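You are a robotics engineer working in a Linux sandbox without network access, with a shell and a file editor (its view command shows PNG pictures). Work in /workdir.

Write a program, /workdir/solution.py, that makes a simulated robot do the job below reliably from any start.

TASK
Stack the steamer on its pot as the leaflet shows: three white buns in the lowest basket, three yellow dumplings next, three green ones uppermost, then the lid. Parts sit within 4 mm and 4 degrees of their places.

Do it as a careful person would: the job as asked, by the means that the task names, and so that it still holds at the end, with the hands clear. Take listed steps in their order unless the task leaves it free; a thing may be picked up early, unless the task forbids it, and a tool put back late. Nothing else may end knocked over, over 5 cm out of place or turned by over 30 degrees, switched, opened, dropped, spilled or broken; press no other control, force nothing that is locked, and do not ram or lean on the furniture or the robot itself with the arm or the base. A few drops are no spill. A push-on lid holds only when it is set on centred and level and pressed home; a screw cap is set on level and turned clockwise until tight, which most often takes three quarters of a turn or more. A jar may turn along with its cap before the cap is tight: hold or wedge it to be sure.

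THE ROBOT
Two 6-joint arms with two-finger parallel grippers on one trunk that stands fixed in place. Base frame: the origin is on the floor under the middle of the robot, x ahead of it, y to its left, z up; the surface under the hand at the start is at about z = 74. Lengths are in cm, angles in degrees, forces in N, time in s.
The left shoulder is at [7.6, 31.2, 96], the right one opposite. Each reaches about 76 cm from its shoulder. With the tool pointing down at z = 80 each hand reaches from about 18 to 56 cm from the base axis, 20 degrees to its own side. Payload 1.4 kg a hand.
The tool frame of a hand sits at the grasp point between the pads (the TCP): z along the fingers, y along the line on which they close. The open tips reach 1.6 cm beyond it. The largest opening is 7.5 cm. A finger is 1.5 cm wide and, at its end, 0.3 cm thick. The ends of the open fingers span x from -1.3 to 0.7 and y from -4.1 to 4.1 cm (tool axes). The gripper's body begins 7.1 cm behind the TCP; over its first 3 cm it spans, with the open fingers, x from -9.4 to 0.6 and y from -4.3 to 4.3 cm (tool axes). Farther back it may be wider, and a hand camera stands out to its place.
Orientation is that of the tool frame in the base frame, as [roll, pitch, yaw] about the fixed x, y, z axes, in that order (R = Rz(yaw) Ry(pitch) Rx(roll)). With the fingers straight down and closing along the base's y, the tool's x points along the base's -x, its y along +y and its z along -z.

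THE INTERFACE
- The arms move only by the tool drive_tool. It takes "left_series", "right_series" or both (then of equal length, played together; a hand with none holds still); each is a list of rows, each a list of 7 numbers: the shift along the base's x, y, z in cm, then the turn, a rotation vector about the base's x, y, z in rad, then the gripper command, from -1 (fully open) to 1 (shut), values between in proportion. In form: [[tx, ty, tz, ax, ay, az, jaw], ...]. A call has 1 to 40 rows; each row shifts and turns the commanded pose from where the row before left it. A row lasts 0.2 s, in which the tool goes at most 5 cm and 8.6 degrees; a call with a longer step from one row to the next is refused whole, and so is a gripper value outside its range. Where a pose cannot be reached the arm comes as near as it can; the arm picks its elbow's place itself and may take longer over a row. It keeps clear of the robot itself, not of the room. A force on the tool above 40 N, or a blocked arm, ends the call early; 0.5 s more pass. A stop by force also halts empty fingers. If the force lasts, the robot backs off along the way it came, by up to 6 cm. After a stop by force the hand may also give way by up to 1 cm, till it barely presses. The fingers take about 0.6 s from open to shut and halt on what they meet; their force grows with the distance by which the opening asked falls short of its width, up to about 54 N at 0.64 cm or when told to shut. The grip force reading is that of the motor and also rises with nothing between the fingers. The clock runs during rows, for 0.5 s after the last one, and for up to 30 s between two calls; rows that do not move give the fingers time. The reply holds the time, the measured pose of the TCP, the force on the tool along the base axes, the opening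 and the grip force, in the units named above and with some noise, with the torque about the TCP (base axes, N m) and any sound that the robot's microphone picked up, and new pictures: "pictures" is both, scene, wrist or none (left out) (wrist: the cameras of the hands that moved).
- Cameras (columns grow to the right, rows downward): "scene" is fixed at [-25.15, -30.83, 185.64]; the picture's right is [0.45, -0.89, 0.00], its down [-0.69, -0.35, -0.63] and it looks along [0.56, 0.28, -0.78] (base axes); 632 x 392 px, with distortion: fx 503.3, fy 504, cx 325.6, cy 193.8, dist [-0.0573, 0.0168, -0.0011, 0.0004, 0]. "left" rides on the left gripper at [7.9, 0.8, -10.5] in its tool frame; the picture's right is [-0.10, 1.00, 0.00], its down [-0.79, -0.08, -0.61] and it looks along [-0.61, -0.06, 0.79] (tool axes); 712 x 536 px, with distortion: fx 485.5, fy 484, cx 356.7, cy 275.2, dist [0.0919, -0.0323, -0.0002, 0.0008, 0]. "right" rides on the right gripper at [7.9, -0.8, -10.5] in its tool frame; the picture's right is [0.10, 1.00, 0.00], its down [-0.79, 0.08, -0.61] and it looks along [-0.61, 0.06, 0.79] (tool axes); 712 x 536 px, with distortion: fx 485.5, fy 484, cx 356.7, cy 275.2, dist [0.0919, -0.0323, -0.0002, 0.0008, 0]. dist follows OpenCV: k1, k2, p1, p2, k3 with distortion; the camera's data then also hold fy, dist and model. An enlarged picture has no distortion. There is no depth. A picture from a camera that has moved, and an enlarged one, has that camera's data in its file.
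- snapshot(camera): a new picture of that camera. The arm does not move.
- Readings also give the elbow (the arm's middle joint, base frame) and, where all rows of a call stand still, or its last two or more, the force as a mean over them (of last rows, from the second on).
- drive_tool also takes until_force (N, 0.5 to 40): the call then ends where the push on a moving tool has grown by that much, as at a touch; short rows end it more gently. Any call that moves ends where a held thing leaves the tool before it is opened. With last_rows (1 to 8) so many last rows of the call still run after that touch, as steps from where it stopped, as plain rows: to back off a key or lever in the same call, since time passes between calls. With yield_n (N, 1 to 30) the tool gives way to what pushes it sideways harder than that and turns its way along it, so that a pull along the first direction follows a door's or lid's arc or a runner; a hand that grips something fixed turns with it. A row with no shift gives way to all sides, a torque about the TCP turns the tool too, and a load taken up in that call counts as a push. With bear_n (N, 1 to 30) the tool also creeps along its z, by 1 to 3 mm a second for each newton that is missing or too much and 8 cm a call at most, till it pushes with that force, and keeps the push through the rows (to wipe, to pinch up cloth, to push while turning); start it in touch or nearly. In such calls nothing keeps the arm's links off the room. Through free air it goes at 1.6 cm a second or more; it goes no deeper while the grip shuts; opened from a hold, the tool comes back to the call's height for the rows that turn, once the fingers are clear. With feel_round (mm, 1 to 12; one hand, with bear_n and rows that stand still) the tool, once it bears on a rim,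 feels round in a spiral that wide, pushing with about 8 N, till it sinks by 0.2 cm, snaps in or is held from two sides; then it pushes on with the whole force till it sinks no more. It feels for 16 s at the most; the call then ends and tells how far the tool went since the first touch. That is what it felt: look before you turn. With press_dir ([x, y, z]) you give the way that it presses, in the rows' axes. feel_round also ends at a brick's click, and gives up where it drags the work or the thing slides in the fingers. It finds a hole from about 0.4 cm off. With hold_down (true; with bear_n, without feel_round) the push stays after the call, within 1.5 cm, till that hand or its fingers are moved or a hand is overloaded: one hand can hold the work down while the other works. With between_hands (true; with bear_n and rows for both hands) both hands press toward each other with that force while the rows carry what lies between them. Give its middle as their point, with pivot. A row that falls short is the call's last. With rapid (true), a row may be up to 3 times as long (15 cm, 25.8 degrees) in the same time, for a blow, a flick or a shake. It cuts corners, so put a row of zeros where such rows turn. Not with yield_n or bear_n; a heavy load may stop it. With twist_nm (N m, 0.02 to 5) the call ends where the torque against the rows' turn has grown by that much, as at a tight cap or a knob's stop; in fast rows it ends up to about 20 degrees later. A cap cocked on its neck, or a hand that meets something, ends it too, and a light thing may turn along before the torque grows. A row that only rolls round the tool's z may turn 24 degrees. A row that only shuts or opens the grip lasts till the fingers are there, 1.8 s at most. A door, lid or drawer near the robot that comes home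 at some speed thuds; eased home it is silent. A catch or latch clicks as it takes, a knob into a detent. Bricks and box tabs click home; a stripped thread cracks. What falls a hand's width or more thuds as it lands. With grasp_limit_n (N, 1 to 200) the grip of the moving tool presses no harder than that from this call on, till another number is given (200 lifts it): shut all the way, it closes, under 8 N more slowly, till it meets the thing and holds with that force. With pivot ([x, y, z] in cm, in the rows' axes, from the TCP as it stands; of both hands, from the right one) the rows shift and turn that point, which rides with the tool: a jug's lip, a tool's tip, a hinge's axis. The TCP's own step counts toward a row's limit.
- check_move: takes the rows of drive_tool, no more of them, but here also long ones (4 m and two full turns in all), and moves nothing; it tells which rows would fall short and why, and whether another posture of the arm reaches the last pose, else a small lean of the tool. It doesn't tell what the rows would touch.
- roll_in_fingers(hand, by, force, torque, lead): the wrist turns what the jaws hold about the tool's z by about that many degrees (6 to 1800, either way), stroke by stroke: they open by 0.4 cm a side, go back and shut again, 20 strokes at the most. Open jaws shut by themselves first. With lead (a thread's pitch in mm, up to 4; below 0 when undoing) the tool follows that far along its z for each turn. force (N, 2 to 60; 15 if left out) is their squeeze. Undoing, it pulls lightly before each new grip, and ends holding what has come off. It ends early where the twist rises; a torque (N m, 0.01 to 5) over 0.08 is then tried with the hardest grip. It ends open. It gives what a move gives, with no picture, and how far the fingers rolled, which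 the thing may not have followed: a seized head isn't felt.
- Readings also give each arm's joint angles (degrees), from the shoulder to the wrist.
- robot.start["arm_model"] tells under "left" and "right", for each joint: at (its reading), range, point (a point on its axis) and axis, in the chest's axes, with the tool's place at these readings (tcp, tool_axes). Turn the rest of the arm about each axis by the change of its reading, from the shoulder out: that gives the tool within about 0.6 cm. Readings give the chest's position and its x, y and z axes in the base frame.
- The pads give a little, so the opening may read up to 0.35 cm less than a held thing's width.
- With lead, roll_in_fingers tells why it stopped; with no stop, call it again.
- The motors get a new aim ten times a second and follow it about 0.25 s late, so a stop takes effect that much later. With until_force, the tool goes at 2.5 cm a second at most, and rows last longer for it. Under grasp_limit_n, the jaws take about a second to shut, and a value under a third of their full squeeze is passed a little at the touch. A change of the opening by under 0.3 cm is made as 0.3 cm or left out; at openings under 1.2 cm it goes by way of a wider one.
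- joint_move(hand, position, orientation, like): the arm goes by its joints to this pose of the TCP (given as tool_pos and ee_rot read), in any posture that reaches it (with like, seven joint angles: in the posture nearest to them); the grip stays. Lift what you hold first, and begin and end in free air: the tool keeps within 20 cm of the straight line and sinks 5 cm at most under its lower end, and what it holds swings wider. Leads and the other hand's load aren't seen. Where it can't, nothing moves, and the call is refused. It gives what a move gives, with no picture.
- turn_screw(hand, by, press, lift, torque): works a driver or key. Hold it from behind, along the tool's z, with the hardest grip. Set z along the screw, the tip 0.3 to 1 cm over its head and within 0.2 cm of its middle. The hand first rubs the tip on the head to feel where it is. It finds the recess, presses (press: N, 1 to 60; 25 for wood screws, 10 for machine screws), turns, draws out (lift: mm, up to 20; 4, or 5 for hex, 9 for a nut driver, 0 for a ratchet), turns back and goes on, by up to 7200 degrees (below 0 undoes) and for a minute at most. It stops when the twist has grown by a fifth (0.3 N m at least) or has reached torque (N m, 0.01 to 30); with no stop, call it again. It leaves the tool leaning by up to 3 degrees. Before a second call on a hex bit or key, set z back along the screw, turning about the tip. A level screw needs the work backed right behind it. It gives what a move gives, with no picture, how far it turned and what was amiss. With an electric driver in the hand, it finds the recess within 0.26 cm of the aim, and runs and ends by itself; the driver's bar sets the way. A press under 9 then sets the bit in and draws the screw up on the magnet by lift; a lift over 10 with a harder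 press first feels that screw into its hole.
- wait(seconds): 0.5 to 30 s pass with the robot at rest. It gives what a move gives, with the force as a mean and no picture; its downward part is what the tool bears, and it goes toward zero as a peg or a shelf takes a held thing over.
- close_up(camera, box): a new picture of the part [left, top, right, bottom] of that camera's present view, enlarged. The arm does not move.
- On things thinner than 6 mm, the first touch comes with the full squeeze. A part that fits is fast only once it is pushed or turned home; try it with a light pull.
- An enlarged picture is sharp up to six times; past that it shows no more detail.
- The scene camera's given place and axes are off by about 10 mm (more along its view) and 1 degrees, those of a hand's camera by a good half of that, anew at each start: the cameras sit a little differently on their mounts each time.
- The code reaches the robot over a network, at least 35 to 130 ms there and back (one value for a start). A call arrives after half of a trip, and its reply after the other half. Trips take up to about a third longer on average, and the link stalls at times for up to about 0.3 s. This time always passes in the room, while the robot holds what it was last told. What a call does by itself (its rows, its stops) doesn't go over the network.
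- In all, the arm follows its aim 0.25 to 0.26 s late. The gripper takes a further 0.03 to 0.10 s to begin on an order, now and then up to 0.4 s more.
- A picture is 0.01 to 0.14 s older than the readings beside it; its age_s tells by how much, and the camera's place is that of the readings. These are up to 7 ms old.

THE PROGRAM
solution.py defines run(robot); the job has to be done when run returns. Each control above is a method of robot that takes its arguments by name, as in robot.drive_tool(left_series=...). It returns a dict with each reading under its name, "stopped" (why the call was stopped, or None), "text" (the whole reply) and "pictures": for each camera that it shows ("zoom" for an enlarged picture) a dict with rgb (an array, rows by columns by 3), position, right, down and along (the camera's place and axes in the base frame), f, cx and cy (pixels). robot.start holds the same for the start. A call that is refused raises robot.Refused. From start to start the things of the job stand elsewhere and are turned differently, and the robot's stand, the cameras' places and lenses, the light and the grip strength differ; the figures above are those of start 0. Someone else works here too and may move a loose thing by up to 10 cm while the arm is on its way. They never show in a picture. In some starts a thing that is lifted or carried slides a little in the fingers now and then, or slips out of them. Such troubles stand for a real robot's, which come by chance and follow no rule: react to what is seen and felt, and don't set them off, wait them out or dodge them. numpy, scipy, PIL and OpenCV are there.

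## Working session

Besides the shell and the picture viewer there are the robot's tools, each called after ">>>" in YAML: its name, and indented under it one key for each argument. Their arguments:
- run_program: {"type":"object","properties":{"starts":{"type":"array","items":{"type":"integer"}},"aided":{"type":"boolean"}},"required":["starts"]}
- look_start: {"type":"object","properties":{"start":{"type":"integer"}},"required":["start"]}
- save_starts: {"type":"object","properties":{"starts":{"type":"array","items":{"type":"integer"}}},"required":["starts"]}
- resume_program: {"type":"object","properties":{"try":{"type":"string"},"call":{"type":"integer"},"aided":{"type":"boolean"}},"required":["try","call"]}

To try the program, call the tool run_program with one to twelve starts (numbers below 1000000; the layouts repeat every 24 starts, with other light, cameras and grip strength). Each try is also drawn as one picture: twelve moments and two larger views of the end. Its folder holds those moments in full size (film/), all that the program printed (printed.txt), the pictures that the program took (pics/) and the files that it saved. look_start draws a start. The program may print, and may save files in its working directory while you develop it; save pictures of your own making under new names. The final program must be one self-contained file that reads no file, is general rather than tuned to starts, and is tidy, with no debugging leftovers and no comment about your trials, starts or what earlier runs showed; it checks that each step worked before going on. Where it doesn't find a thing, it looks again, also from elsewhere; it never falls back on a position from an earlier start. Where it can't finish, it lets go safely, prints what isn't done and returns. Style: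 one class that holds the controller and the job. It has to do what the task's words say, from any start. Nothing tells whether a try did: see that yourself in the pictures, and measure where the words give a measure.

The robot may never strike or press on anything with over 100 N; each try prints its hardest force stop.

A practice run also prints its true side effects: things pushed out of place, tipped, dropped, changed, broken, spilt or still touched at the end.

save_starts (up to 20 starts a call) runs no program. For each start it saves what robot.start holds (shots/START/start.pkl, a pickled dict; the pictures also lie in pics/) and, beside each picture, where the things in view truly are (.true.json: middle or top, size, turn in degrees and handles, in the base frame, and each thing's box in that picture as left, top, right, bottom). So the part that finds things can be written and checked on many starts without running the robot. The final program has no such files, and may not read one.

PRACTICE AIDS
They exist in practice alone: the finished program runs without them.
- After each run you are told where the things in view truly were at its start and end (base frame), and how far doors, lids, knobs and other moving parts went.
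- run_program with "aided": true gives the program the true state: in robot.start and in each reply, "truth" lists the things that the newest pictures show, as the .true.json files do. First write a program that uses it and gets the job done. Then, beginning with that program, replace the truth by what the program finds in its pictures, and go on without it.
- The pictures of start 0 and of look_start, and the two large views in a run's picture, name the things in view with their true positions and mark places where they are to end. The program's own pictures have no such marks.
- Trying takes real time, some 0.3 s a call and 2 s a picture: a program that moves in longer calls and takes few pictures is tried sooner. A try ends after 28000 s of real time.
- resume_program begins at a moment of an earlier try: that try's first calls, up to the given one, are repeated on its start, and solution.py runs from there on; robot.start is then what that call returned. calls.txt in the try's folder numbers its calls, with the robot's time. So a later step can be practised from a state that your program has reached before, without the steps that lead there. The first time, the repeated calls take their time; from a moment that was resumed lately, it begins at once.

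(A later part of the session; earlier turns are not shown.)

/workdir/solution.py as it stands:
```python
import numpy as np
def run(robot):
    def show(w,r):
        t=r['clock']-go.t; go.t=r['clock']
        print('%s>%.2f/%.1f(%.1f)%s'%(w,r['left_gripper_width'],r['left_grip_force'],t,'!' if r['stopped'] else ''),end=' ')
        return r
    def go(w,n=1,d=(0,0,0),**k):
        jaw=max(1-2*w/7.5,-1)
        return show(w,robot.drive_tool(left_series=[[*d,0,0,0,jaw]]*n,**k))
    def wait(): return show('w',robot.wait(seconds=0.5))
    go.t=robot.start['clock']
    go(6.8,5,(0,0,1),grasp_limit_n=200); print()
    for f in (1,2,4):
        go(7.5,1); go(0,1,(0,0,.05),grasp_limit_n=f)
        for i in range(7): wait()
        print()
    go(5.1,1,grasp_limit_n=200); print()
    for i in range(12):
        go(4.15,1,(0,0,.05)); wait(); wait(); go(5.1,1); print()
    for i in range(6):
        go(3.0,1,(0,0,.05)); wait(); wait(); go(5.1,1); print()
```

```bash
cd /workdir; ls; ls src dev; wc -l src/*; cat mk.sh; cat src/a_head.py
```

```text
dev
mk.sh
pics
runs
shots
solution.py
src
src_v1
src_v2
src_v3
start0
dev:
ana.py
base.py
brief.py
cal.py
cal2.py
cal3.py
cal4.py
cal5.py
common.py
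e1.py
e2.py
e3.py
e4.py
e5.py
e6.py
e7.py
g0.py
g1.py
grip.py
kin.py
m0.png
m1.png
m2.png
m3.png
mont.py
off.py
q.py
replay.py
t.png
t1.py
t10.py
t11.py
t12.py
t13.py
t14.py
t15.py
t2.png
t2.py
t3.py
t4.py
t5.py
t6.py
t7.py
t8.py
t9.py
tile.py
x1.py
x2.py

src:
a_head.py
b_est.py
c_find.py
d_plan.py
e_move.py
f_job.py
z_dev.py
  435 src/a_head.py
  357 src/b_est.py
  135 src/c_find.py
  239 src/d_plan.py
  169 src/e_move.py
  381 src/f_job.py
  114 src/z_dev.py
 1830 total
#!/bin/bash
# usage: mk.sh [experiment file]
cd /workdir; cat src/[a-y]_*.py src/z_dev.py $1 > solution.py; python -c "import ast;ast.parse(open('solution.py').read())"
"""Stack the dumpling steamer on its pot as the leaflet shows.

Both hand cameras look at the table. One Kalman filter matches the outlines of the
parts to the pictures and so learns where the parts are and how each arm truly
differs from its readings. Every part is then picked, measured in the hand, set
down and checked, in the order of the leaflet. Lengths are in cm, angles in degrees.
"""
from contextlib import suppress

import cv2
import numpy as np
from numpy.linalg import inv, norm
from scipy.spatial.distance import cdist
from scipy.spatial.transform import Rotation


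class Record:
    """A bundle of named values."""

    def __init__(self, **values):
        self.__dict__.update(values)


class Setback(Exception):
    """A step did not work out as planned."""


# ---------------------------------------------------------------- the robot
HANDS = ("left", "right")
OTHER = {"left": "right", "right": "left"}
SIDE = {"left": 1, "right": -1}
UP = np.array([0.0, 0.0, 1.0])
AXES = np.eye(3)[[2, 1, 1, 1, 0, 2]]
UPPER_ARM, FOREARM, ELBOW_SET = 26.4, np.hypot(6, 24.5), np.arctan2(6, 24.5)
STRETCH = 51.0                                   # shoulder to wrist, just short of straight
JOINT_LOW = np.array([-100, -80, 15, -83, -82, -113])
JOINT_HIGH = np.array([100, 112, 165, 83, 82, 113])
FRICTION = np.array([0.33, 0.2, 0.5, 0.65, 0.58, 0.77])  # how far an unloaded joint trails its aim
DRAG = np.array([0, 0.14, 0.09, 0.35, 1.2, 0])           # and how much farther for each N m on it
DROOP = np.array([0, 0.04, 0.02, 0.1, 0.7, 0])           # how far it gives to each N m of the arm's weight
GIVE = np.array([0.7, 0.7, 0.7, 5.7, 5.7, 5.7])          # and to each N m of a load
DRIFT = np.array([0.03, 0.03, 0.03, 0.05, 0.05, 0.05])   # how far the commanded pose may stray from its record
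SHOULDER_LIFT = np.eye(6)[1]
BACKLASH = np.array([0.13, 0.07, 0.02, 0.02, 0.08, 0.04])
LINK_MASSES = ((1, (0, 0, 13), 1.2), (2, (-5, 0, 12), 1.0), (3, (0, 0, 5), 0.45),
               (4, (0, 0, 1), 0.4), (5, (0, 0, 7), 0.7))
FULL_OPENING = 7.5
TRUNK_FRONT, TRUNK_TOP = 15.0, 94.0
ARM_MARGIN = 2.0                                 # extra room between the two arms
VIEW_LEAD = 22.0                                 # from the fingers' line to the clear part of the picture
FINGERTIP = (0.55, 0.13, 1.6)                    # x, y beyond the pad, z

# What the filter learns about an arm, six numbers each: usual value and spread.
ARM_ERRORS = {
    "zero": (np.zeros(6), [2, 2, 2, 2.5, 2.5, 2.5]),
    "stand": (np.zeros(6), [1, 1, 1, 1, 1, 1]),
    "mount": (np.zeros(6), [0.5, 0.5, 0.5, 0.7, 0.7, 0.7]),
    "play": (BACKLASH, [0.05] * 6),
    "sag": ([0, 0.04, 0.03, 0.35, 0.8, 0.5], [0.01, 0.04, 0.04, 0.25, 0.4, 0.3]),
    "wobble": (np.zeros(6), [0.06, 0.06, 0.06, 0.1, 0.1, 0.1]),
    "illusion": (np.zeros(6), [0.1, 0.1, 0.1, 2, 2, 2]),   # how far off a dumpling seems between the fingers
}

# ---------------------------------------------------------------- the parts
TABLE, BOARD_TOP = 74.0, 75.2
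FOOT, FLOOR = 0.8, 1.2                           # a basket's foot and slats, above its bottom
WALL = 7.55                                      # radius of the middle of a basket's wall
RING = 3.65                                      # radius on which the dumplings sit
LAYERS = ("bun", "shumai", "green")

# rings: (radius, height, half that shows it); hull: (radius, height) of a convex body;
# solids: (inner radius, outer radius, bottom, top); spots: (radius, height) showing the tint.
SHAPES = {
    "pot": Record(
        radius=8.3, height=6.0, tint="plain", spots=[(7.8, 6.0)],
        rings=[(8.27, 6.0, "far"), (8.3, 6.0, "near"), (7.35, 5.82, "far face"), (7.42, 5.96, "near face")],
        sides=[], solids=[(7.3, 8.3, 0, 6.0), (0, 7.4, 0, 0.3)]),
    "basket": Record(
        radius=7.9, height=5.8, tint="yellow", spots=[(7.55, 5.8)],
        rings=[(8.0, 5.8, "far"), (7.97, 5.78, "near"), (7.28, 5.67, "far face"), (7.31, 5.74, "near face"),
               (7.97, 0.77, "near")],
        sides=[(7.95, 1.2, 5.5)], solids=[(7.2, 7.9, FOOT, 5.8), (0, 7.0, 0, FLOOR)]),
    "lid": Record(
        radius=7.9, height=5.9, tint="yellow", spots=[(5.0, 3.6)],
        rings=[(8.0, 2.93, "far"), (7.98, 2.98, "near"), (7.98, 0.79, "near")],
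        sides=[(7.97, 1.1, 2.8)], solids=[(0, 7.9, FOOT, 3.1), (0, 5.0, 0, 3.8), (0, 3.0, 0, 4.1), (0, 1.2, 0, 5.9)]),
    "bun": Record(
        radius=2.3, height=3.4, tint="white", spots=[(1.0, 2.6)],
        hull=[(1.5, 0), (2.0, .3), (2.22, .8), (2.29, 1.35), (2.2, 1.95), (1.76, 2.55), (1.05, 2.97), (.48, 3.4)], sides=[],
        solids=[(0, 2.3, 0, 1.9), (0, 1.8, 0, 2.6), (0, 0.9, 0, 3.4)]),
    "shumai": Record(
        radius=1.85, height=3.2, tint="pink", spots=[(0.8, 3.0)],
        hull=[(1.55, 0), (1.77, .3), (1.8, 1.0), (1.78, 2.9)], sides=[],
        solids=[(0, 1.85, 0, 3.2)]),
    "green": Record(
        radius=2.0, height=3.2, tint="green", spots=[(0.9, 2.4)],
        hull=[(1.3, 0), (1.75, .28), (1.95, .75), (2.0, 1.27), (1.92, 1.85), (1.54, 2.4), (.92, 2.8), (.42, 3.2)], sides=[],
        solids=[(0, 2.0, 0, 1.8), (0, 1.6, 0, 2.45), (0, 0.8, 0, 3.2)]),
}
HANDLE = np.array([(8.5, 2.2), (9.6, 2.05), (10.3, 1.3), (10.3, -1.3), (9.6, -2.05), (8.5, -2.2)])
HANDLE_HEIGHT, HANDLE_WIRE = 4.75, 0.33
BOARD_SIZE = np.array([40.0, 12.0])
LEAFLET_BEHIND, LEAFLET_LEAN, LEAFLET_TOP = 13.5, 0.45, 101.0
WORK_AREA = ((16, 94), (-32, 54))

# How a part is held: at which height and where on the fingers, how wide they read on it and when
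# just clear of it, and how hard they grip; its mass (kg).
HOLDS = {
    "basket": Record(height=4.9, pinch=(0, 0, 0), width=0.62, loose=1.55, force=35, mass=0.09),
    "lid": Record(height=5.25, pinch=(0, 0, 1.0), width=2.2, loose=3.2, force=25, mass=0.08),
    "bun": Record(height=1.35, pinch=(0.3, 0, 0.9), width=4.15, loose=5.1, force=2, mass=0.03),
    "shumai": Record(height=2.1, pinch=(0.3, 0, 0.85), width=3.2, loose=4.15, force=2, mass=0.02),
    "green": Record(height=1.27, pinch=(0.3, 0, 0.9), width=3.5, loose=4.5, force=2, mass=0.02),
}
DROPS = (0.1, 0.45, 0.8)                         # heights over the slats at which a dumpling may be let go
LIFT = 3.5                                       # how far above its grip a hand is clear of a part
PARTS = {"basket": 3, "lid": 1, "pot": 1, "green": 3, "shumai": 3, "bun": 3}

# Tolerances of a trim: shifts along and turns about x, y, z.
ROUGH = (0.25, 0.25, 0.6, 2.5, 2.5, 2.5)
GRASPING = (0.15, 0.15, 0.18, 2.5, 2.5, 2.5)
AIMING = (0.08, 0.08, 0.2, 3, 3, 3)
SETTING = (0.14, 0.14, 0.45, 5, 5, 5)
SEATING = (0.09, 0.09, 0.2, 1.3, 1.3, 1.3)

# How far a placed part may be off: sideways, in height, in tilt and in the turn of its slats.
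SOFT_LIMITS, LIMITS, TASK_LIMITS = (0.28, 0.4, 10, 1), (0.24, 0.25, 2.5, 2), (0.4, 0.4, 4, 4)

# Tool poses well above the table: place, heading, tilt.
PARKED = {"left": ((27, 44, 98), 0, 10), "right": ((28, -30, 98), 0, 10)}
SURVEY = {
    "left": (((44, 20, 98), -35, 12), ((50, 30, 94), -70, 15), ((58, 34, 97), 5, 32), ((60, 20, 96), -10, 35),
             ((52, 8, 98), -35, 25), ((36, 8, 95), -75, 12)),
    "right": (((40, 2, 96), 45, 18), ((52, -4, 98), 45, 32), ((42, -14, 97), 0, 14), ((27, -10, 96), 50, 2),
              ((30, 2, 96), 20, 14), ((44, 2, 94), 80, 25)),
}
SEARCH_PLACES = ((50, 16), (36, 0), (60, 30), (74, 34), (76, 16), (62, 2), (48, -14), (28, -10), (36, -24))

OUTLINE_ERROR = np.array([0.03, 0.03, 0.03, 0.2, 0.2, 0.2])
SOFT_OUTLINE_ERROR = np.array([0.05, 0.05, 0.05, 3, 3, 3])

# Spreads of a thing's pose: shifts along x, y, z and tilts about x, y.
STANDING = (1.0, 1.0, 0.02, 0.1, 0.1)            # newly found on a flat top
NUDGED = (0.5, 0.5, 0.05, 0.5, 0.5)              # touched where it stands
SHIFTED = (0.25, 0.25, 0.05, 0.5, 0.5)           # touched in the stack
CARRIED = (0.08, 0.04, 0.08, 0.8, 0.8)           # after a move in the fingers
SLID = (0.7, 0.7, 0.7, 6, 6)                     # after a slide in the fingers


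# ---------------------------------------------------------------- geometry
def frame(shift=(0, 0, 0), turn=(0, 0, 0)):
    """Transforms from shifts and rotation vectors. Like all helpers here, it takes stacks."""
    shift, turn = np.broadcast_arrays(np.asarray(shift, float), np.asarray(turn, float))
    pose = np.zeros(shift.shape[:-1] + (4, 4))
    rotation = Rotation.from_rotvec(np.radians(turn).reshape(-1, 3)).as_matrix()
    pose[..., :3, :3] = rotation.reshape(shift.shape[:-1] + (3, 3))
    pose[..., :3, 3] = shift
    pose[..., 3, 3] = 1
    return pose


def nudge(six):
    return frame(six[..., :3], six[..., 3:])


def spin(axis, angle):
    return frame(turn=np.asarray(angle, float)[..., None] * np.eye(3)[axis])


def apply(pose, points):
    return np.asarray(points) @ np.swapaxes(pose[..., :3, :3], -1, -2) + pose[..., None, :3, 3]


def step(start, end):
    """The shift and the rotation vector, in outer axes, from one pose to another."""
    rotation = end[..., :3, :3] @ np.swapaxes(start[..., :3, :3], -1, -2)
    turn = Rotation.from_matrix(rotation.reshape(-1, 3, 3)).as_rotvec(degrees=True)
    return np.concatenate([end[..., :3, 3] - start[..., :3, 3], turn.reshape(rotation.shape[:-1])], -1)


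def unit(vectors):
    return vectors / np.maximum(norm(vectors, axis=-1, keepdims=True), 1e-9)


def level(angle):
    angle = np.radians(angle)
    return np.stack([np.cos(angle), np.sin(angle), 0 * angle], -1)


def bearing(vector):
    return np.degrees(np.arctan2(vector[..., 1], vector[..., 0]))


def wrap(angle, period=360):
    return (angle + period / 2) % period - period / 2


def grid(*axes):
    return [a.ravel() for a in np.meshgrid(*axes, indexing="ij")]


def tool_pose(place, heading, tilt):
    """Fingers down, then raised by tilt toward heading; the camera hangs below and behind."""
    return frame(place) @ spin(2, heading) @ spin(1, 180 - np.asarray(tilt, float))


# ---------------------------------------------------------------- the arm as it reads
def shoulder(hand):
    return np.array([6.0, 30.0 * SIDE[hand], 96.0])


def links(hand, joints):
    """The frames of the six joints and of the tool."""
    origins = (shoulder(hand), (2, 0, 0), (0, 0, UPPER_ARM), (-6, 0, 24.5), (0, 0, 7.41), (0, 0, 0))
    frames = [np.eye(4)]
    for i, origin in enumerate(origins):
        frames.append(frames[-1] @ frame(origin, joints[..., i, None] * AXES[i]))
    return frames[1:] + [frames[-1] @ frame((4.4, 0, 16.62))]


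def forward(hand, joints):
    return links(hand, joints)[-1]


def inverse(hand, pose):
    """Joint angles for a tool pose, and the room left to the arm's limits (below 0: out of reach)."""
    x_axis, z_axis = pose[..., :3, 0], pose[..., :3, 2]
    wrist = pose[..., :3, 3] - 4.4 * x_axis - 16.62 * z_axis - shoulder(hand)
    swing = bearing(wrist)
    ahead, across = level(swing), level(swing + 90)
    pitch = np.arctan2((z_axis * ahead).sum(-1), z_axis[..., 2]) % (2 * np.pi)
    out = norm(wrist[..., :2], axis=-1) - 2 - 7.41 * np.sin(pitch)
    up = wrist[..., 2] - 7.41 * np.cos(pitch)
    span = np.hypot(out, up)
    bend = np.arccos(np.clip((span ** 2 - UPPER_ARM ** 2 - FOREARM ** 2) / (2 * UPPER_ARM * FOREARM), -1, 1))
    lean = np.arctan2(out, up) - np.arctan2(FOREARM * np.sin(bend), UPPER_ARM + FOREARM * np.cos(bend))
    unrolled = ahead * np.cos(pitch)[..., None] - np.sin(pitch)[..., None] * UP
    roll = np.arctan2((np.cross(unrolled, x_axis) * z_axis).sum(-1), (unrolled * x_axis).sum(-1))
    yaw = -np.arcsin(np.clip((z_axis * across).sum(-1), -1, 1))
    elbow = bend + ELBOW_SET
    joints = np.degrees(np.stack([np.radians(swing), lean, elbow, pitch - lean - elbow, yaw, roll], -1))
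    room = np.minimum(joints - JOINT_LOW, JOINT_HIGH - joints).min(-1) / 5
    return joints, np.minimum(room, STRETCH - span)


def weight_torques(hand, joints, masses=LINK_MASSES):
    frames = links(hand, joints)
    torques = np.zeros(joints.shape)
    for link, centre, mass in masses:
        centre = apply(frames[link], [centre])[..., 0, :]
        for j in range(min(link + 1, 6)):
            moment = np.cross(centre - frames[j][..., :3, 3], (0, 0, -0.0981 * mass))
            torques[..., j] += (moment * (frames[j][..., :3, :3] @ AXES[j])).sum(-1)
    return torques


def above(hand, pose, height, tip=0):
    """Tool poses raised by a height and tipped up on the way, as a stretched arm has to lift them."""
    place = pose[..., :3, 3]
    sideways = level(bearing(place - shoulder(hand)) - 90)
    return frame(place + height * UP, np.asarray(0.9 * height + tip)[..., None] * sideways) @ frame(-place) @ pose


def finger(side, opening):
    """Points on the edges of one wedge-shaped finger, in the tool frame."""
    low, high = np.arange(1.6, -7.1, -0.43), np.array([1.6, 1, 0.3, -0.5, -1.4, -2.4, -3.9, -5, -7])
    z = np.r_[low, high]
    x = np.r_[0.65 + 0 * low, np.interp(-high, [-1.6, 0.3, 2.4, 3.9, 5, 7], [-0.7, -2.3, -4.4, -6.2, -8.6, -9.4])]
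    thickness = np.interp(-z, [-1.6, -0.8, 1.1, 2.5, 7], [0.3, 0.45, 0.52, 1.05, 2.4])
    return np.vstack([np.c_[x, side * (opening / 2 + t), z] for t in (0 * z, thickness)])


# ---------------------------------------------------------------- pictures
def project(view, points):
    """Pixels of points given in the camera's frame."""
    depth = np.maximum(points[..., 2], 1.0)
    x, y = points[..., 0] / depth, points[..., 1] / depth
    k1, k2, p1, p2 = view.distortion[:4]
    r2 = np.minimum(x * x + y * y, 1.5)
    gain = 1 + r2 * (k1 + k2 * r2)
    return np.stack([x * gain + 2 * p1 * x * y + p2 * (r2 + 2 * x * x),
                     y * gain + 2 * p2 * x * y + p1 * (r2 + 2 * y * y)], -1) * view.focal + view.centre


def lookup(image, pixels, *layer):
    """Values of an image (or of layers of a stack of images) at the nearest pixels."""
    rows, columns = image.shape[-2:]
    return image[(*layer, np.clip(pixels[..., 1] + 0.5, 0, rows - 1).astype(int),
                  np.clip(pixels[..., 0] + 0.5, 0, columns - 1).astype(int))]


def edge_maps(soft):
    """For eight directions, how surely an edge runs near each pixel (fine and coarse), and the grain."""
    gx, gy = (cv2.Sobel(soft, cv2.CV_32F, *order, scale=0.125) for order in ((1, 0), (0, 1)))
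    xx, xy, yy = (cv2.blur((a * b).sum(2), (3, 3)) for a, b in ((gx, gx), (gx, gy), (gy, gy)))
    grain = max(0.12, 2.5 * float(np.sqrt(np.percentile(xx + yy, 30))))
    fine, coarse = [], []
    for c, s, _ in level(np.arange(8) * 22.5).tolist():
        across = c * c * xx + 2 * c * s * xy + s * s * yy
        strength = np.sqrt(np.maximum(across - 4 * (xx + yy - across), 0))
        sure = (255 * strength / (strength + grain)).astype(np.uint8)
        fine.append(cv2.blur(sure, (3, 3)))
        coarse.append(cv2.blur(cv2.dilate(sure, np.ones((7, 7))), (5, 5)))
    return np.array(fine), np.array(coarse), grain


def tint_maps(rgb):
    """Which pixels have which colour, with the greys of the picture taken as neutral."""
    log = np.log(cv2.GaussianBlur(rgb.astype(np.float32), (0, 0), 1.2) + 6)
    red, blue, light = log[..., 0] - log[..., 1], log[..., 2] - log[..., 1], log.mean(2)
    grey = (light > np.percentile(light, 50)) & (abs(red) < 0.25) & (abs(blue) < 0.3)
    white = light.max()
    if grey.any():
        red, blue, white = red - np.median(red[grey]), blue - np.median(blue[grey]), np.median(light[grey])
    plain = (abs(red) < 0.15) & (blue > -0.2)
    return {"green": (red < -0.14) & (blue < -0.25), "pink": (red > 0.14) & (blue > -0.22),
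            "yellow": (red > -0.02) & (blue < -0.16), "plain": plain,
            "white": plain & (light > white - 0.6)}


def outline(kind, eye):
    """Points and tangents of the edges that a part shows to an eye, all in the part's frame."""
    shape = SHAPES[kind]
    points, tangents = [], []
    if kind in LAYERS:
        sight = eye - (0, 0, shape.height / 2)
        first = unit(np.cross(sight, (1e-3, 0, 1)))
        circle = level(np.arange(0, 361, 2.0))
        normals = circle[:, :1] * first + circle[:, 1:2] * np.cross(unit(sight), first)
        normals = unit(normals + sight * 0.85 * shape.radius / (sight @ sight))
        radii, heights = np.array(shape.hull).T
        outermost = (np.outer(norm(normals[:, :2], axis=1), radii) + np.outer(normals[:, 2], heights)).argmax(1)
        edge = np.c_[unit(normals[:, :2]) * radii[outermost, None], heights[outermost]]
        lengths = np.r_[0, np.cumsum(norm(np.cross(np.diff(edge, axis=0), unit(sight)), axis=1))]
        edge = np.stack([np.interp(np.arange(40) / 40 * lengths[-1], lengths, column) for column in edge.T], 1)
        points.append(edge)
        tangents.append(unit(np.roll(edge, 1, 0) - np.roll(edge, -1, 0)))
    else:
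        outward = level(np.arange(0, 360, np.clip(norm(eye) / 6, 2, 5)))
        for radius, height, half in shape.rings:
            ring = outward * radius + (0, 0, height)
            sight = unit(eye - ring)
            keep = (sight * outward).sum(1) * (1 if "near" in half else -1) > 0.02
            if "face" in half:
                keep &= sight[:, 2] > 0.25
            points.append(ring[keep])
            tangents.append(np.cross(UP, outward[keep]))
    for radius, bottom, top in shape.sides:
        heights = np.arange(bottom, top, 0.4)
        if norm(eye[:2]) > max(1.1 * radius, 0.5 * eye[2]):
            for side in (-1, 1):
                angle = bearing(eye) + side * np.degrees(np.arccos(radius / norm(eye[:2])))
                points.append(radius * level(angle) + np.outer(heights, UP))
                tangents.append(np.tile(UP, (len(heights), 1)))
    return np.vstack(points), np.vstack(tangents)


def distance(kind, points):
    """How far points lie outside a part (below 0: inside), in the part's frame."""
    radius, height = np.hypot(points[..., 0], points[..., 1]), points[..., 2]
    least = np.inf
    for inner, outer, bottom, top in SHAPES[kind].solids:
        out = np.maximum(radius - outer, inner - radius) if inner else radius - outer
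        up = np.maximum(height - top, bottom - height)
        least = np.minimum(least, np.hypot(np.maximum(out, 0), np.maximum(up, 0)) + np.minimum(np.maximum(out, up), 0))
    return least


def surface(kind):
    """Points on a part's rims, in its frame."""
    circle = level(np.arange(0, 360, 30.0 if kind in LAYERS else 12.0))
    rims = SHAPES[kind].hull[:4] if kind in LAYERS else [(7.0, 0), (7.9, FOOT), SHAPES[kind].rings[0][:2]]
    return np.vstack([radius * circle + (0, 0, height) for radius, height in rims])


def body_grip(kind, heading, tilt, roll):
    """The tool's pose in the frame of a dumpling or the lid that it holds."""
    hold = HOLDS[kind]
    return tool_pose(hold.height * UP, heading, tilt) @ spin(2, roll) @ frame(np.negative(hold.pinch))


def wall_grip(heading, tilt, side):
    """The tool's pose in the frame of a basket whose wall it pinches."""
    height = HOLDS["basket"].height + np.clip(0.02 * (tilt - 45), -0.2, 0.4)
    return tool_pose(WALL * level(heading + 90 * side) + 0.15 * level(heading) + np.outer(height, UP), heading, tilt)


def blocks(kind, points, eye):
    """Which points a part hides from an eye, all in the part's frame."""
    ray = eye - points
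    hidden = np.zeros(len(points), bool)
    a, b = (ray[:, :2] ** 2).sum(1) + 1e-9, (ray[:, :2] * points[:, :2]).sum(1)
    for inner, outer, bottom, top in SHAPES[kind].solids:
        radius = (inner + outer) / 2 if inner else outer - 0.15
        root = np.sqrt(np.maximum(b * b - a * ((points[:, :2] ** 2).sum(1) - radius ** 2), 0))
        enter, leave = (-b - root) / a, (-b + root) / a
        for first, last in ((enter, enter), (leave, leave)) if inner else ((enter, leave),):
            first, last = np.maximum(first, 0), np.minimum(last, 1)
            heights = points[:, 2] + np.array([first, last]) * ray[:, 2]
            hidden |= (root > 0) & (first <= last) & (heights.max(0) > bottom + 0.05) & (heights.min(0) < top - 0.12)
    return hidden


def edge_pixels(view, pose, points, tangents):
    """Pixels of edge points of a part at a pose in the camera's frame, and the normals there."""
    pixels = project(view, apply(pose, points))
    along = unit(project(view, apply(pose, points + 0.05 * tangents)) - pixels)
    return pixels, along[..., ::-1] * (1, -1)


def edge_score(view, maps, poses, points, tangents):
    """For each pose, the summed edge strength under the outline and the number of points in view."""
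    normals = edge_pixels(view, poses[len(poses) // 2], points, tangents)[1]
    directions = np.round(bearing(normals) / 22.5).astype(int) % 8
    pixels = project(view, apply(poses, points))
    shown = lookup(view.clear, pixels) > 0
    return (lookup(maps, pixels, directions) * shown).sum(1) / 255, shown.sum(1)


def trace(view, pixels, normals, reach):
    """How far along each normal the picture's edge lies, and whether there is one."""
    offsets = np.arange(-reach - 1, reach + 1.1, 0.5)
    line = pixels[:, None] + offsets[:, None] * normals[:, None]
    along = normals[:, None, ::-1] * (1, -1)
    colours = sum(cv2.remap(view.soft, (line + k * along).astype(np.float32), None, cv2.INTER_LINEAR)
                  for k in (-2, 0, 2)) / 3
    slope, offsets = norm(colours[:, 2:] - colours[:, :-2], axis=2), offsets[1:-1]
    peaks = (slope[:, 1:-1] >= slope[:, :-2]) & (slope[:, 1:-1] >= slope[:, 2:])
    best = np.argmax(peaks * slope[:, 1:-1] * np.exp(-0.5 * (offsets[1:-1] / reach) ** 2), 1)
    rows = np.arange(len(pixels))
    before, at, after = (slope[rows, best + k] for k in range(3))
    shift = 0.25 * (before - after) / np.minimum(before - 2 * at + after, -1e-6)
    return offsets[best + 1] + np.clip(shift, -0.25, 0.25), peaks[rows, best] & (at > view.grain)
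```

```bash
cd /workdir; cat src/b_est.py
```

```text
class Steamer:
    """The controller and the job."""

    def __init__(self, robot):
        self.robot = robot
        self.random = np.random.default_rng(0)
        self.things, self.slots, self.homes, self.last_places = [], [], [], {}
        self.board = self.leaflet = self.handles = None
        self.base = Record(kind="pot", thing=None)
        self.state = np.concatenate([usual for _ in HANDS for usual, _ in ARM_ERRORS.values()]).astype(float)
        self.covariance = np.diag(np.concatenate([spread for _ in HANDS for _, spread in ARM_ERRORS.values()]) ** 2)
        self.arms, self.posture = {}, {}
        for i, hand in enumerate(HANDS):
            joints = self.read_joints(robot.start, hand)
            first = 6 * len(ARM_ERRORS) * i
            self.arms[hand] = Record(
                aim=joints.copy(), jaw=-1.0, extra_lag=np.zeros((2, 6)), load=None, retreat=0,
                mount=inv(self.read_pose(robot.start, hand)) @ self.read_camera(robot.start["pictures"][hand]),
                errors={name: slice(first + 6 * k, first + 6 * k + 6) for k, name in enumerate(ARM_ERRORS)})
            self.posture[hand] = Record(joints=joints, slack=np.zeros(6), opening=FULL_OPENING)

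    # ------------------------------------------------------------ readings
    @staticmethod
    def read_pose(reply, hand):
        turn = Rotation.from_euler("xyz", reply[hand + "_ee_rot"], degrees=True).as_rotvec(degrees=True)
        return frame(reply[hand + "_tool_pos"], turn)

    @staticmethod
    def read_camera(picture):
        axes = np.array([picture["right"], picture["down"], picture["along"]], float).T
        return frame(picture["position"], Rotation.from_matrix(axes).as_rotvec(degrees=True))

    def read_joints(self, reply, hand):
        """The joint readings, sharpened by the tool's place, which is read more finely."""
        joints = np.array(reply[hand + "_joint angles"], float)[[0, 1, 3, 4, 5, 6]] - (0, 0, 0, 0, 90, 0)
        if hand == "left":
            joints *= (-1, 1, 1, 1, -1, -1)
        pose = forward(hand, joints)
        slopes = step(pose, forward(hand, joints + 0.01 * np.eye(6)))[:, :3] / 0.01
        miss = reply[hand + "_tool_pos"] - pose[:3, 3]
        return joints + slopes @ np.linalg.solve(slopes.T @ slopes + 0.02 * np.eye(3), miss)

    # ------------------------------------------------------------ the estimate
    def assume(self, posture):
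        """Take the arms to be in this posture; the part of their error that is local fades."""
        for hand in HANDS:
            keep = np.exp(-norm(posture[hand].joints - self.posture[hand].joints) / 20)
            wobble = self.arms[hand].errors["wobble"]
            self.state[wobble] *= keep
            self.covariance[wobble] *= keep
            self.covariance[:, wobble] *= keep
            self.covariance[wobble, wobble] += (1 - keep ** 2) * np.diag(ARM_ERRORS["wobble"][1]) ** 2
        self.posture = dict(posture)

    def tool(self, hand, state=None, joints=None):
        """Where the tool truly is at the present joint readings, or would be at others."""
        state = self.state if state is None else state
        joints = self.posture[hand].joints if joints is None else joints
        error = {name: state[..., part] for name, part in self.arms[hand].errors.items()}
        true = (joints + error["zero"] + error["play"] * self.posture[hand].slack
                + error["sag"] * weight_torques(hand, joints))
        stand = frame(shoulder(hand)) @ nudge(error["stand"]) @ frame(-shoulder(hand))
        return stand @ forward(hand, true) @ frame((0, 0, -12)) @ nudge(error["wobble"]) @ frame((0, 0, 12))

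    def mount(self, hand, state=None):
        state = self.state if state is None else state
        return self.arms[hand].mount @ nudge(state[..., self.arms[hand].errors["mount"]])

    def camera(self, hand, state=None):
        return self.tool(hand, state) @ self.mount(hand, state)

    def own_pose(self, thing, state=None):
        """A thing's pose in the frame of the hand that holds it, else in the room."""
        five = (self.state if state is None else state)[..., thing.part]
        return thing.origin @ frame(five[..., :3], five[..., [3, 4, 4]] * (1, 1, 0))

    def pose(self, thing, state=None):
        pose = self.own_pose(thing, state)
        return self.tool(thing.hand, state) @ pose if thing.hand else pose

    def place(self, thing):
        return self.pose(thing)[:3, 3]

    def add(self, kind, place, spread=STANDING):
        size = len(self.state)
        self.state, self.covariance = np.pad(self.state, (0, 5)), np.pad(self.covariance, (0, 5))
        thing = Record(part=slice(size, size + 5), kind=kind, hand=None, misses=0, slats=0.0, slats_doubt=np.inf)
        self.things.append(thing)
        self.reset(thing, frame(place), spread)
        return thing

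    def reset(self, thing, pose, spread, hand=None):
        """Forget where a thing was, and expect it near this pose in the room or in a hand."""
        thing.origin, thing.hand = pose, hand
        self.forget(thing.part, np.diag(spread) ** 2)

    def forget(self, part, covariance):
        self.state[part] = self.covariance[part] = self.covariance[:, part] = 0
        self.covariance[part, part] = covariance

    def loosen(self, thing, spread):
        """Allow that a thing has moved, and with it what is stacked on it."""
        motion = np.zeros((len(self.state), 5))
        motion[thing.part] = np.diag(spread)
        for rider in self.riders(thing):
            motion[rider.part][:3] = (inv(rider.origin) @ thing.origin)[:3, :3] @ motion[thing.part][:3]
        self.covariance = self.covariance + motion @ motion.T

    def riders(self, thing):
        """The placed parts that rest on a thing, directly or not."""
        direct = [slot.thing for slot in self.slots if slot.thing and slot.below.thing is thing]
        return direct + [rider for part in direct for rider in self.riders(part)]

    def is_placed(self, thing):
        return any(slot.thing is thing for slot in self.slots)

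    def uncovered(self):
        """All things but those under a placed basket or lid."""
        covered = [slot.below for slot in self.slots if slot.thing and slot.kind not in LAYERS]
        covered += [slot for slot in self.slots if slot.kind in LAYERS and slot.below in covered]
        return [thing for thing in self.things if thing not in [slot.thing for slot in covered]]

    def leave(self, thing, height, spread):
        """Hand a held thing over to the room, level at a height. Its place keeps its tie to the arm's errors."""
        pose = self.pose(thing)
        origin = frame((*pose[:2, 3], height), bearing(pose[:3, 0]) * UP)
        change = np.eye(len(self.state))
        change[thing.part] = 0
        change[thing.part][:2] = self.slopes(lambda state: (inv(origin) @ self.pose(thing, state))[..., :2, 3])[1]
        self.covariance = change @ self.covariance @ change.T
        self.state[thing.part] = 0
        thing.origin, thing.hand = origin, None
        self.loosen(thing, spread)

    def slopes(self, function):
        values = function(self.state + np.vstack([0 * self.state, 0.01 * np.eye(len(self.state))]))
        return values[0], (values[1:] - values[0]).T / 0.01

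    def correct(self, predict, measured, noise):
        """An iterated Kalman update with a measurement of predict(state)."""
        before = self.state
        for _ in range(3):
            expected, slopes = self.slopes(predict)
            gain = np.linalg.solve(slopes @ self.covariance @ slopes.T + noise, slopes @ self.covariance).T
            self.state = before + gain @ (measured - expected + slopes @ (self.state - before))
        self.covariance = self.covariance - gain @ slopes @ self.covariance
        self.covariance = (self.covariance + self.covariance.T) / 2

    # ------------------------------------------------------------ seeing
    def develop(self, hand, picture):
        rgb = np.asarray(picture["rgb"])
        soft = cv2.GaussianBlur(np.sqrt(rgb.astype(np.float32)), (0, 0), 0.8)
        fine, coarse, grain = edge_maps(soft)
        return Record(hand=hand, posture=dict(self.posture), soft=soft, fine=fine, coarse=coarse, grain=grain,
                      tints=tint_maps(rgb), distortion=picture["dist"], seen=[],
                      focal=np.array([picture["f"], picture["fy"]]), centre=np.array([picture["cx"], picture["cy"]]))

    def enter(self, view):
        """Go to the moment of a view, and mark the pixels that the robot itself does not cover."""
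        self.assume(view.posture)
        view.pose = self.camera(view.hand)
        view.clear = np.zeros(view.soft.shape[:2], np.uint8)
        view.clear[6:-60, 6:-6] = 1
        for hand in HANDS:
            into_view = inv(view.pose) @ self.tool(hand)
            for side in (-1, 1):
                points = apply(into_view, finger(side, self.posture[hand].opening))
                if points[:, 2].min() > 2:
                    hull = cv2.convexHull(project(view, points).astype(np.int32))
                    cv2.fillConvexPoly(view.clear, hull, 0)
                    cv2.polylines(view.clear, [hull], True, 0, 8)
        centres, radii = self.bulk(OTHER[view.hand], self.posture[OTHER[view.hand]].joints)
        centres = apply(inv(view.pose), centres)
        for centre, pixel, radius in zip(centres, project(view, centres), radii):
            if centre[2] > 4 and abs(pixel).max() < 2000:
                cv2.circle(view.clear, pixel.astype(int).tolist(), int(radius * view.focal[0] / centre[2]), 0, -1)

    def unhidden(self, view, points, skip=None):
        """Which of these points in the room no known thing hides."""
        shown = np.ones(len(points), bool)
        for thing in self.things:
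            if thing is not skip:
                local = apply(inv(self.pose(thing)), np.vstack([points, view.pose[:3, 3]]))
                shown &= ~blocks(thing.kind, local[:-1], local[-1])
        return shown

    def visible(self, view, kind, pose, skip=None):
        """The part of an outline that no part hides, for a pose in the camera's frame."""
        eye = inv(pose)[:3, 3]
        points, tangents = outline(kind, eye)
        nearest = 4 if skip and skip.hand else 9
        keep = self.unhidden(view, apply(view.pose @ pose, points), skip) & (apply(pose, points)[:, 2] > nearest)
        if kind not in LAYERS:
            keep &= ~blocks(kind, points, eye)
        return points[keep], tangents[keep]

    def hunt(self, view, pose, spread, points, tangents):
        """The change of pose, within its spread, that lays an outline best on the picture's edges."""
        best, factor = np.zeros(6), np.linalg.cholesky(spread)
        trials = self.random.normal(size=(40, 6)) @ factor.T
        blur = np.median(project(view, apply(pose @ nudge(trials), points)).std(0).max(1))
        count, width = int(np.clip(25 * blur ** 2, 200, 5000)), 1.5
        while blur * width > 1.5:
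            trials = best + width * self.random.normal(size=(count, 6)) @ factor.T
            trials[count // 2] = best
            maps = view.coarse if blur * width > 6 else view.fine
            total, shown = edge_score(view, maps, pose @ nudge(trials), points, tangents)
            oddness = (np.linalg.solve(factor, trials.T) ** 2).sum(0)
            best = trials[np.argmax(total / np.maximum(shown, 0.7 * shown[count // 2] + 1) - 0.003 * oddness)]
            count, width = 400, 0.55 * width
        return best

    def match(self, view, thing, least_support=0.55, most_oddness=40):
        """Fit a thing's outline to a view and learn from it. True if found, None if out of sight."""
        def apparent(state):
            illusion = pinched * state[..., self.arms[view.hand].errors["illusion"]]
            return inv(self.camera(view.hand, state)) @ self.pose(thing, state) @ nudge(illusion)

        def relative(state):
            return step(np.eye(4), inv(pose) @ apparent(state))

        soft = thing.kind in LAYERS
        pinched = soft and thing.hand == view.hand
        view.pose = self.camera(view.hand)
        pose = apparent(self.state)
        points, tangents = self.visible(view, thing.kind, pose, thing)
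        needed = 14 if pinched else 18 if soft else 40
        if lookup(view.clear, project(view, apply(pose, points))).sum() < needed or pose[2, 3] > 60:
            return None
        error = np.diag(SOFT_OUTLINE_ERROR if soft else OUTLINE_ERROR) ** 2
        size_error = inv(pose)[:3, 3] * (0.008 if pinched else 0.02 if soft else 0.002)
        error[:3, :3] += np.outer(size_error, size_error)
        slopes = self.slopes(relative)[1]
        spread = slopes @ self.covariance @ slopes.T + error
        spread[5], spread[:, 5], spread[5, 5] = 0, 0, 1e-4
        change = self.hunt(view, pose, spread, points, tangents)
        scale = max(1.0, 25 / pose[2, 3]) * (1.5 if soft else 1)
        for reach in (3.5, 2.5, 2, 2):
            points, tangents = self.visible(view, thing.kind, pose @ nudge(change), thing)
            pixels, normals = edge_pixels(view, pose @ nudge(change), points, tangents)
            keep = lookup(view.clear, pixels) > 0
            if keep.sum() < 0.7 * needed:
                return None
            points, pixels, normals = points[keep], pixels[keep], normals[keep]
            offsets, found = trace(view, pixels, normals, reach * scale)
            moved = project(view, apply(pose @ nudge(change + 0.01 * np.eye(6)), points))
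            rows, more = ((moved - pixels) * normals).sum(2).T / 0.01, np.zeros(6)
            for _ in range(4):
                misfit = offsets - rows @ more
                weights = found / (1 + (misfit / (0.3 * reach * scale)) ** 2) / (0.7 * scale) ** 2
                certainty = rows.T @ (rows * weights[:, None]) + 1e-4 * np.eye(6)
                pull = rows.T @ (weights * offsets)
                more = np.linalg.solve(certainty + inv(spread), pull - inv(spread) @ change)
            change = change + more
        support = np.mean(found & (abs(misfit) < 1.2 * scale))
        oddness = change @ inv(spread) @ change
        view.log = getattr(view, "log", []) + [(thing, support, oddness, len(points), pixels, found)]  # DEV
        if support < least_support or oddness > most_oddness:
            return False
        self.correct(relative, change - more + np.linalg.solve(certainty, pull), inv(certainty) + error)
        return True

    def study(self, view):
        """Match all known things to a view, the best known first. One that does not fit may have moved a little."""
        self.enter(view)
        view.seen = []
        doubt = np.diag(self.covariance)
        for thing in sorted(self.uncovered(), key=lambda t: (bool(t.hand), t.kind in LAYERS, doubt[t.part][:3].sum())):
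            found = self.match(view, thing, most_oddness=20)
            if found is False:
                before = self.covariance
                self.loosen(thing, SLID if thing.hand else SHIFTED if self.is_placed(thing) else NUDGED)
                if not view.seen:
                    wobble = self.arms[view.hand].errors["wobble"]
                    self.covariance[wobble, wobble] += np.diag(ARM_ERRORS["wobble"][1]) ** 2 * 9
                found = self.match(view, thing, least_support=0.7, most_oddness=20)
                if not found:
                    self.covariance = before
                    thing.misses += 1
            if found:
                thing.misses = 0
                view.seen.append(thing)
        for thing in view.seen:
            if thing.kind == "basket" and not self.riders(thing):
                self.read_slats(view, thing)
        return view

    def learn_fingertips(self, views):
        """The fingertips stay dark in all views of a camera; they tell how it sits on the hand."""
        view = views[0]
        mean = np.mean([v.soft.mean(2) for v in views], 0)
        opening = view.posture[view.hand].opening
        for side in (-1, 1):
            tip = np.array([FINGERTIP]) * (1, side, 1) + (0, side * opening / 2, 0)
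            column, row = project(view, apply(inv(self.mount(view.hand)), tip))[0].astype(int)
            top, left = max(row - 80, 0), max(column - 80, 0)
            window = mean[top:row + 120, left:column + 80]
            dark = window < (np.percentile(window, 8) + np.percentile(window[:60], 50)) / 2
            labels = cv2.connectedComponents(dark.astype(np.uint8))[1]
            rows, columns = np.nonzero(labels == np.bincount(labels[-1], labels[-1] > 0).argmax())
            if rows.min() > 0:
                pixel = (left + columns[rows < rows.min() + 3].mean(), top + rows.min())
                self.correct(lambda state: project(view, apply(inv(self.mount(view.hand, state)), tip))[..., 0, :],
                             np.array(pixel), 2.0 ** 2 * np.eye(2))

    def coloured_spots(self, view):
        """The green dumplings and the pink tops of the yellow ones: (kind, height, pixel, place)."""
        spots = []
        for kind, height, radius in (("green", 1.5, 1.85), ("shumai", 2.8, 1.2)):
            mask = cv2.morphologyEx(view.tints[SHAPES[kind].tint].astype(np.uint8), cv2.MORPH_CLOSE, np.ones((5, 5)))
            _, _, boxes, centres = cv2.connectedComponentsWithStats(mask)
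            for (left, top, width, tall, area), pixel in zip(boxes[1:], centres[1:]):
                ray = view.pose[:3, :3] @ np.r_[(pixel - view.centre) / view.focal, 1]
                depth = (BOARD_TOP + height - view.pose[2, 3]) / min(ray[2], -0.1)
                size = max(width, tall) * depth / view.focal[0] / 2
                whole = min(left, top) > 0 and view.clear[top:top + tall, left:left + width].mean() > 0.97
                if whole and area > 0.6 * width * tall and 0.7 < size / radius < 1.4 and depth < 55:
                    spots.append((kind, height, pixel, view.pose[:3, 3] + depth * ray - (0, 0, height)))
        return spots

    def rough_in(self, views):
        """Bring the arms' errors down to millimetres, with the coloured dumplings as landmarks."""
        for view in views:
            self.enter(view)
            spots = self.coloured_spots(view)
            pairs = [(i, thing, self.place(thing) - spot[3]) for i, spot in enumerate(spots)
                     for thing in self.things if thing.kind == spot[0]]
            shifts = np.array([shift for _, _, shift in pairs]).reshape(-1, 3)
            known = {}
            if len(pairs) and norm(shifts, axis=1).min() < 10:
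                agree = norm(shifts[:, None] - shifts, axis=2) < 2.5
                best = np.argmax(agree.sum(1) - norm(shifts, axis=1) / 5 - 9 * (norm(shifts, axis=1) > 10))
                known = {i: thing for (i, thing, _), same in zip(pairs, agree[best]) if same}
            for i in sorted(range(len(spots)), key=lambda i: i not in known):
                kind, height, pixel, place = spots[i]
                thing = known.get(i) or self.add(kind, place, (10, 10, 0.1, 0.1, 0.1))
                self.correct(lambda state: project(view, apply(
                    inv(self.camera(view.hand, state)) @ self.pose(thing, state), [(0, 0, height)]))[..., 0, :],
                    pixel, 2.5 ** 2 * np.eye(2))
        self.things = []

    def bulk(self, hand, joints):
        """Balls (centres, radii) that cover an arm's links, gripper body and camera."""
        lens = self.mount(hand)[:3]
        balls = [(-0.6, y, -8.5, 1.6) for y in (-4.5, -1.5, 1.5, 4.5)]
        balls += [(x, y, -8.5, 2.0) for x in (-4, -8) for y in (-4, 0, 4)]
        balls += [(-4.4, 0, z, 3.4) for z in (-11.5, -14.5, -17.5)]
        balls += [(*(lens[:, 3] - behind * lens[:, 2]), radius) for behind, radius in ((0.6, 1.2), (2.3, 1.8))]
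        balls += [(x, 0, -12.3, 0.9) for x in (0.5, 2.5, 4.5, 6.5)]
        balls = np.array(balls)
        frames = links(hand, joints + self.state[self.arms[hand].errors["zero"]])
        centres = [apply(self.tool(hand, joints=joints), balls[:, :3]),
                   apply(frames[1], [(0, 0, z) for z in (14, 20, UPPER_ARM)]),
                   apply(frames[2], [(-6, 0, z) for z in (0, 6, 12, 18, 24.5)]),
                   apply(frames[3], [(0, 0, 4), (-3.5, 0, 7.4), (-7, 0, 7.4)])]
        return np.concatenate(centres, -2), np.r_[balls[:, 3], [4.0] * 11]
```

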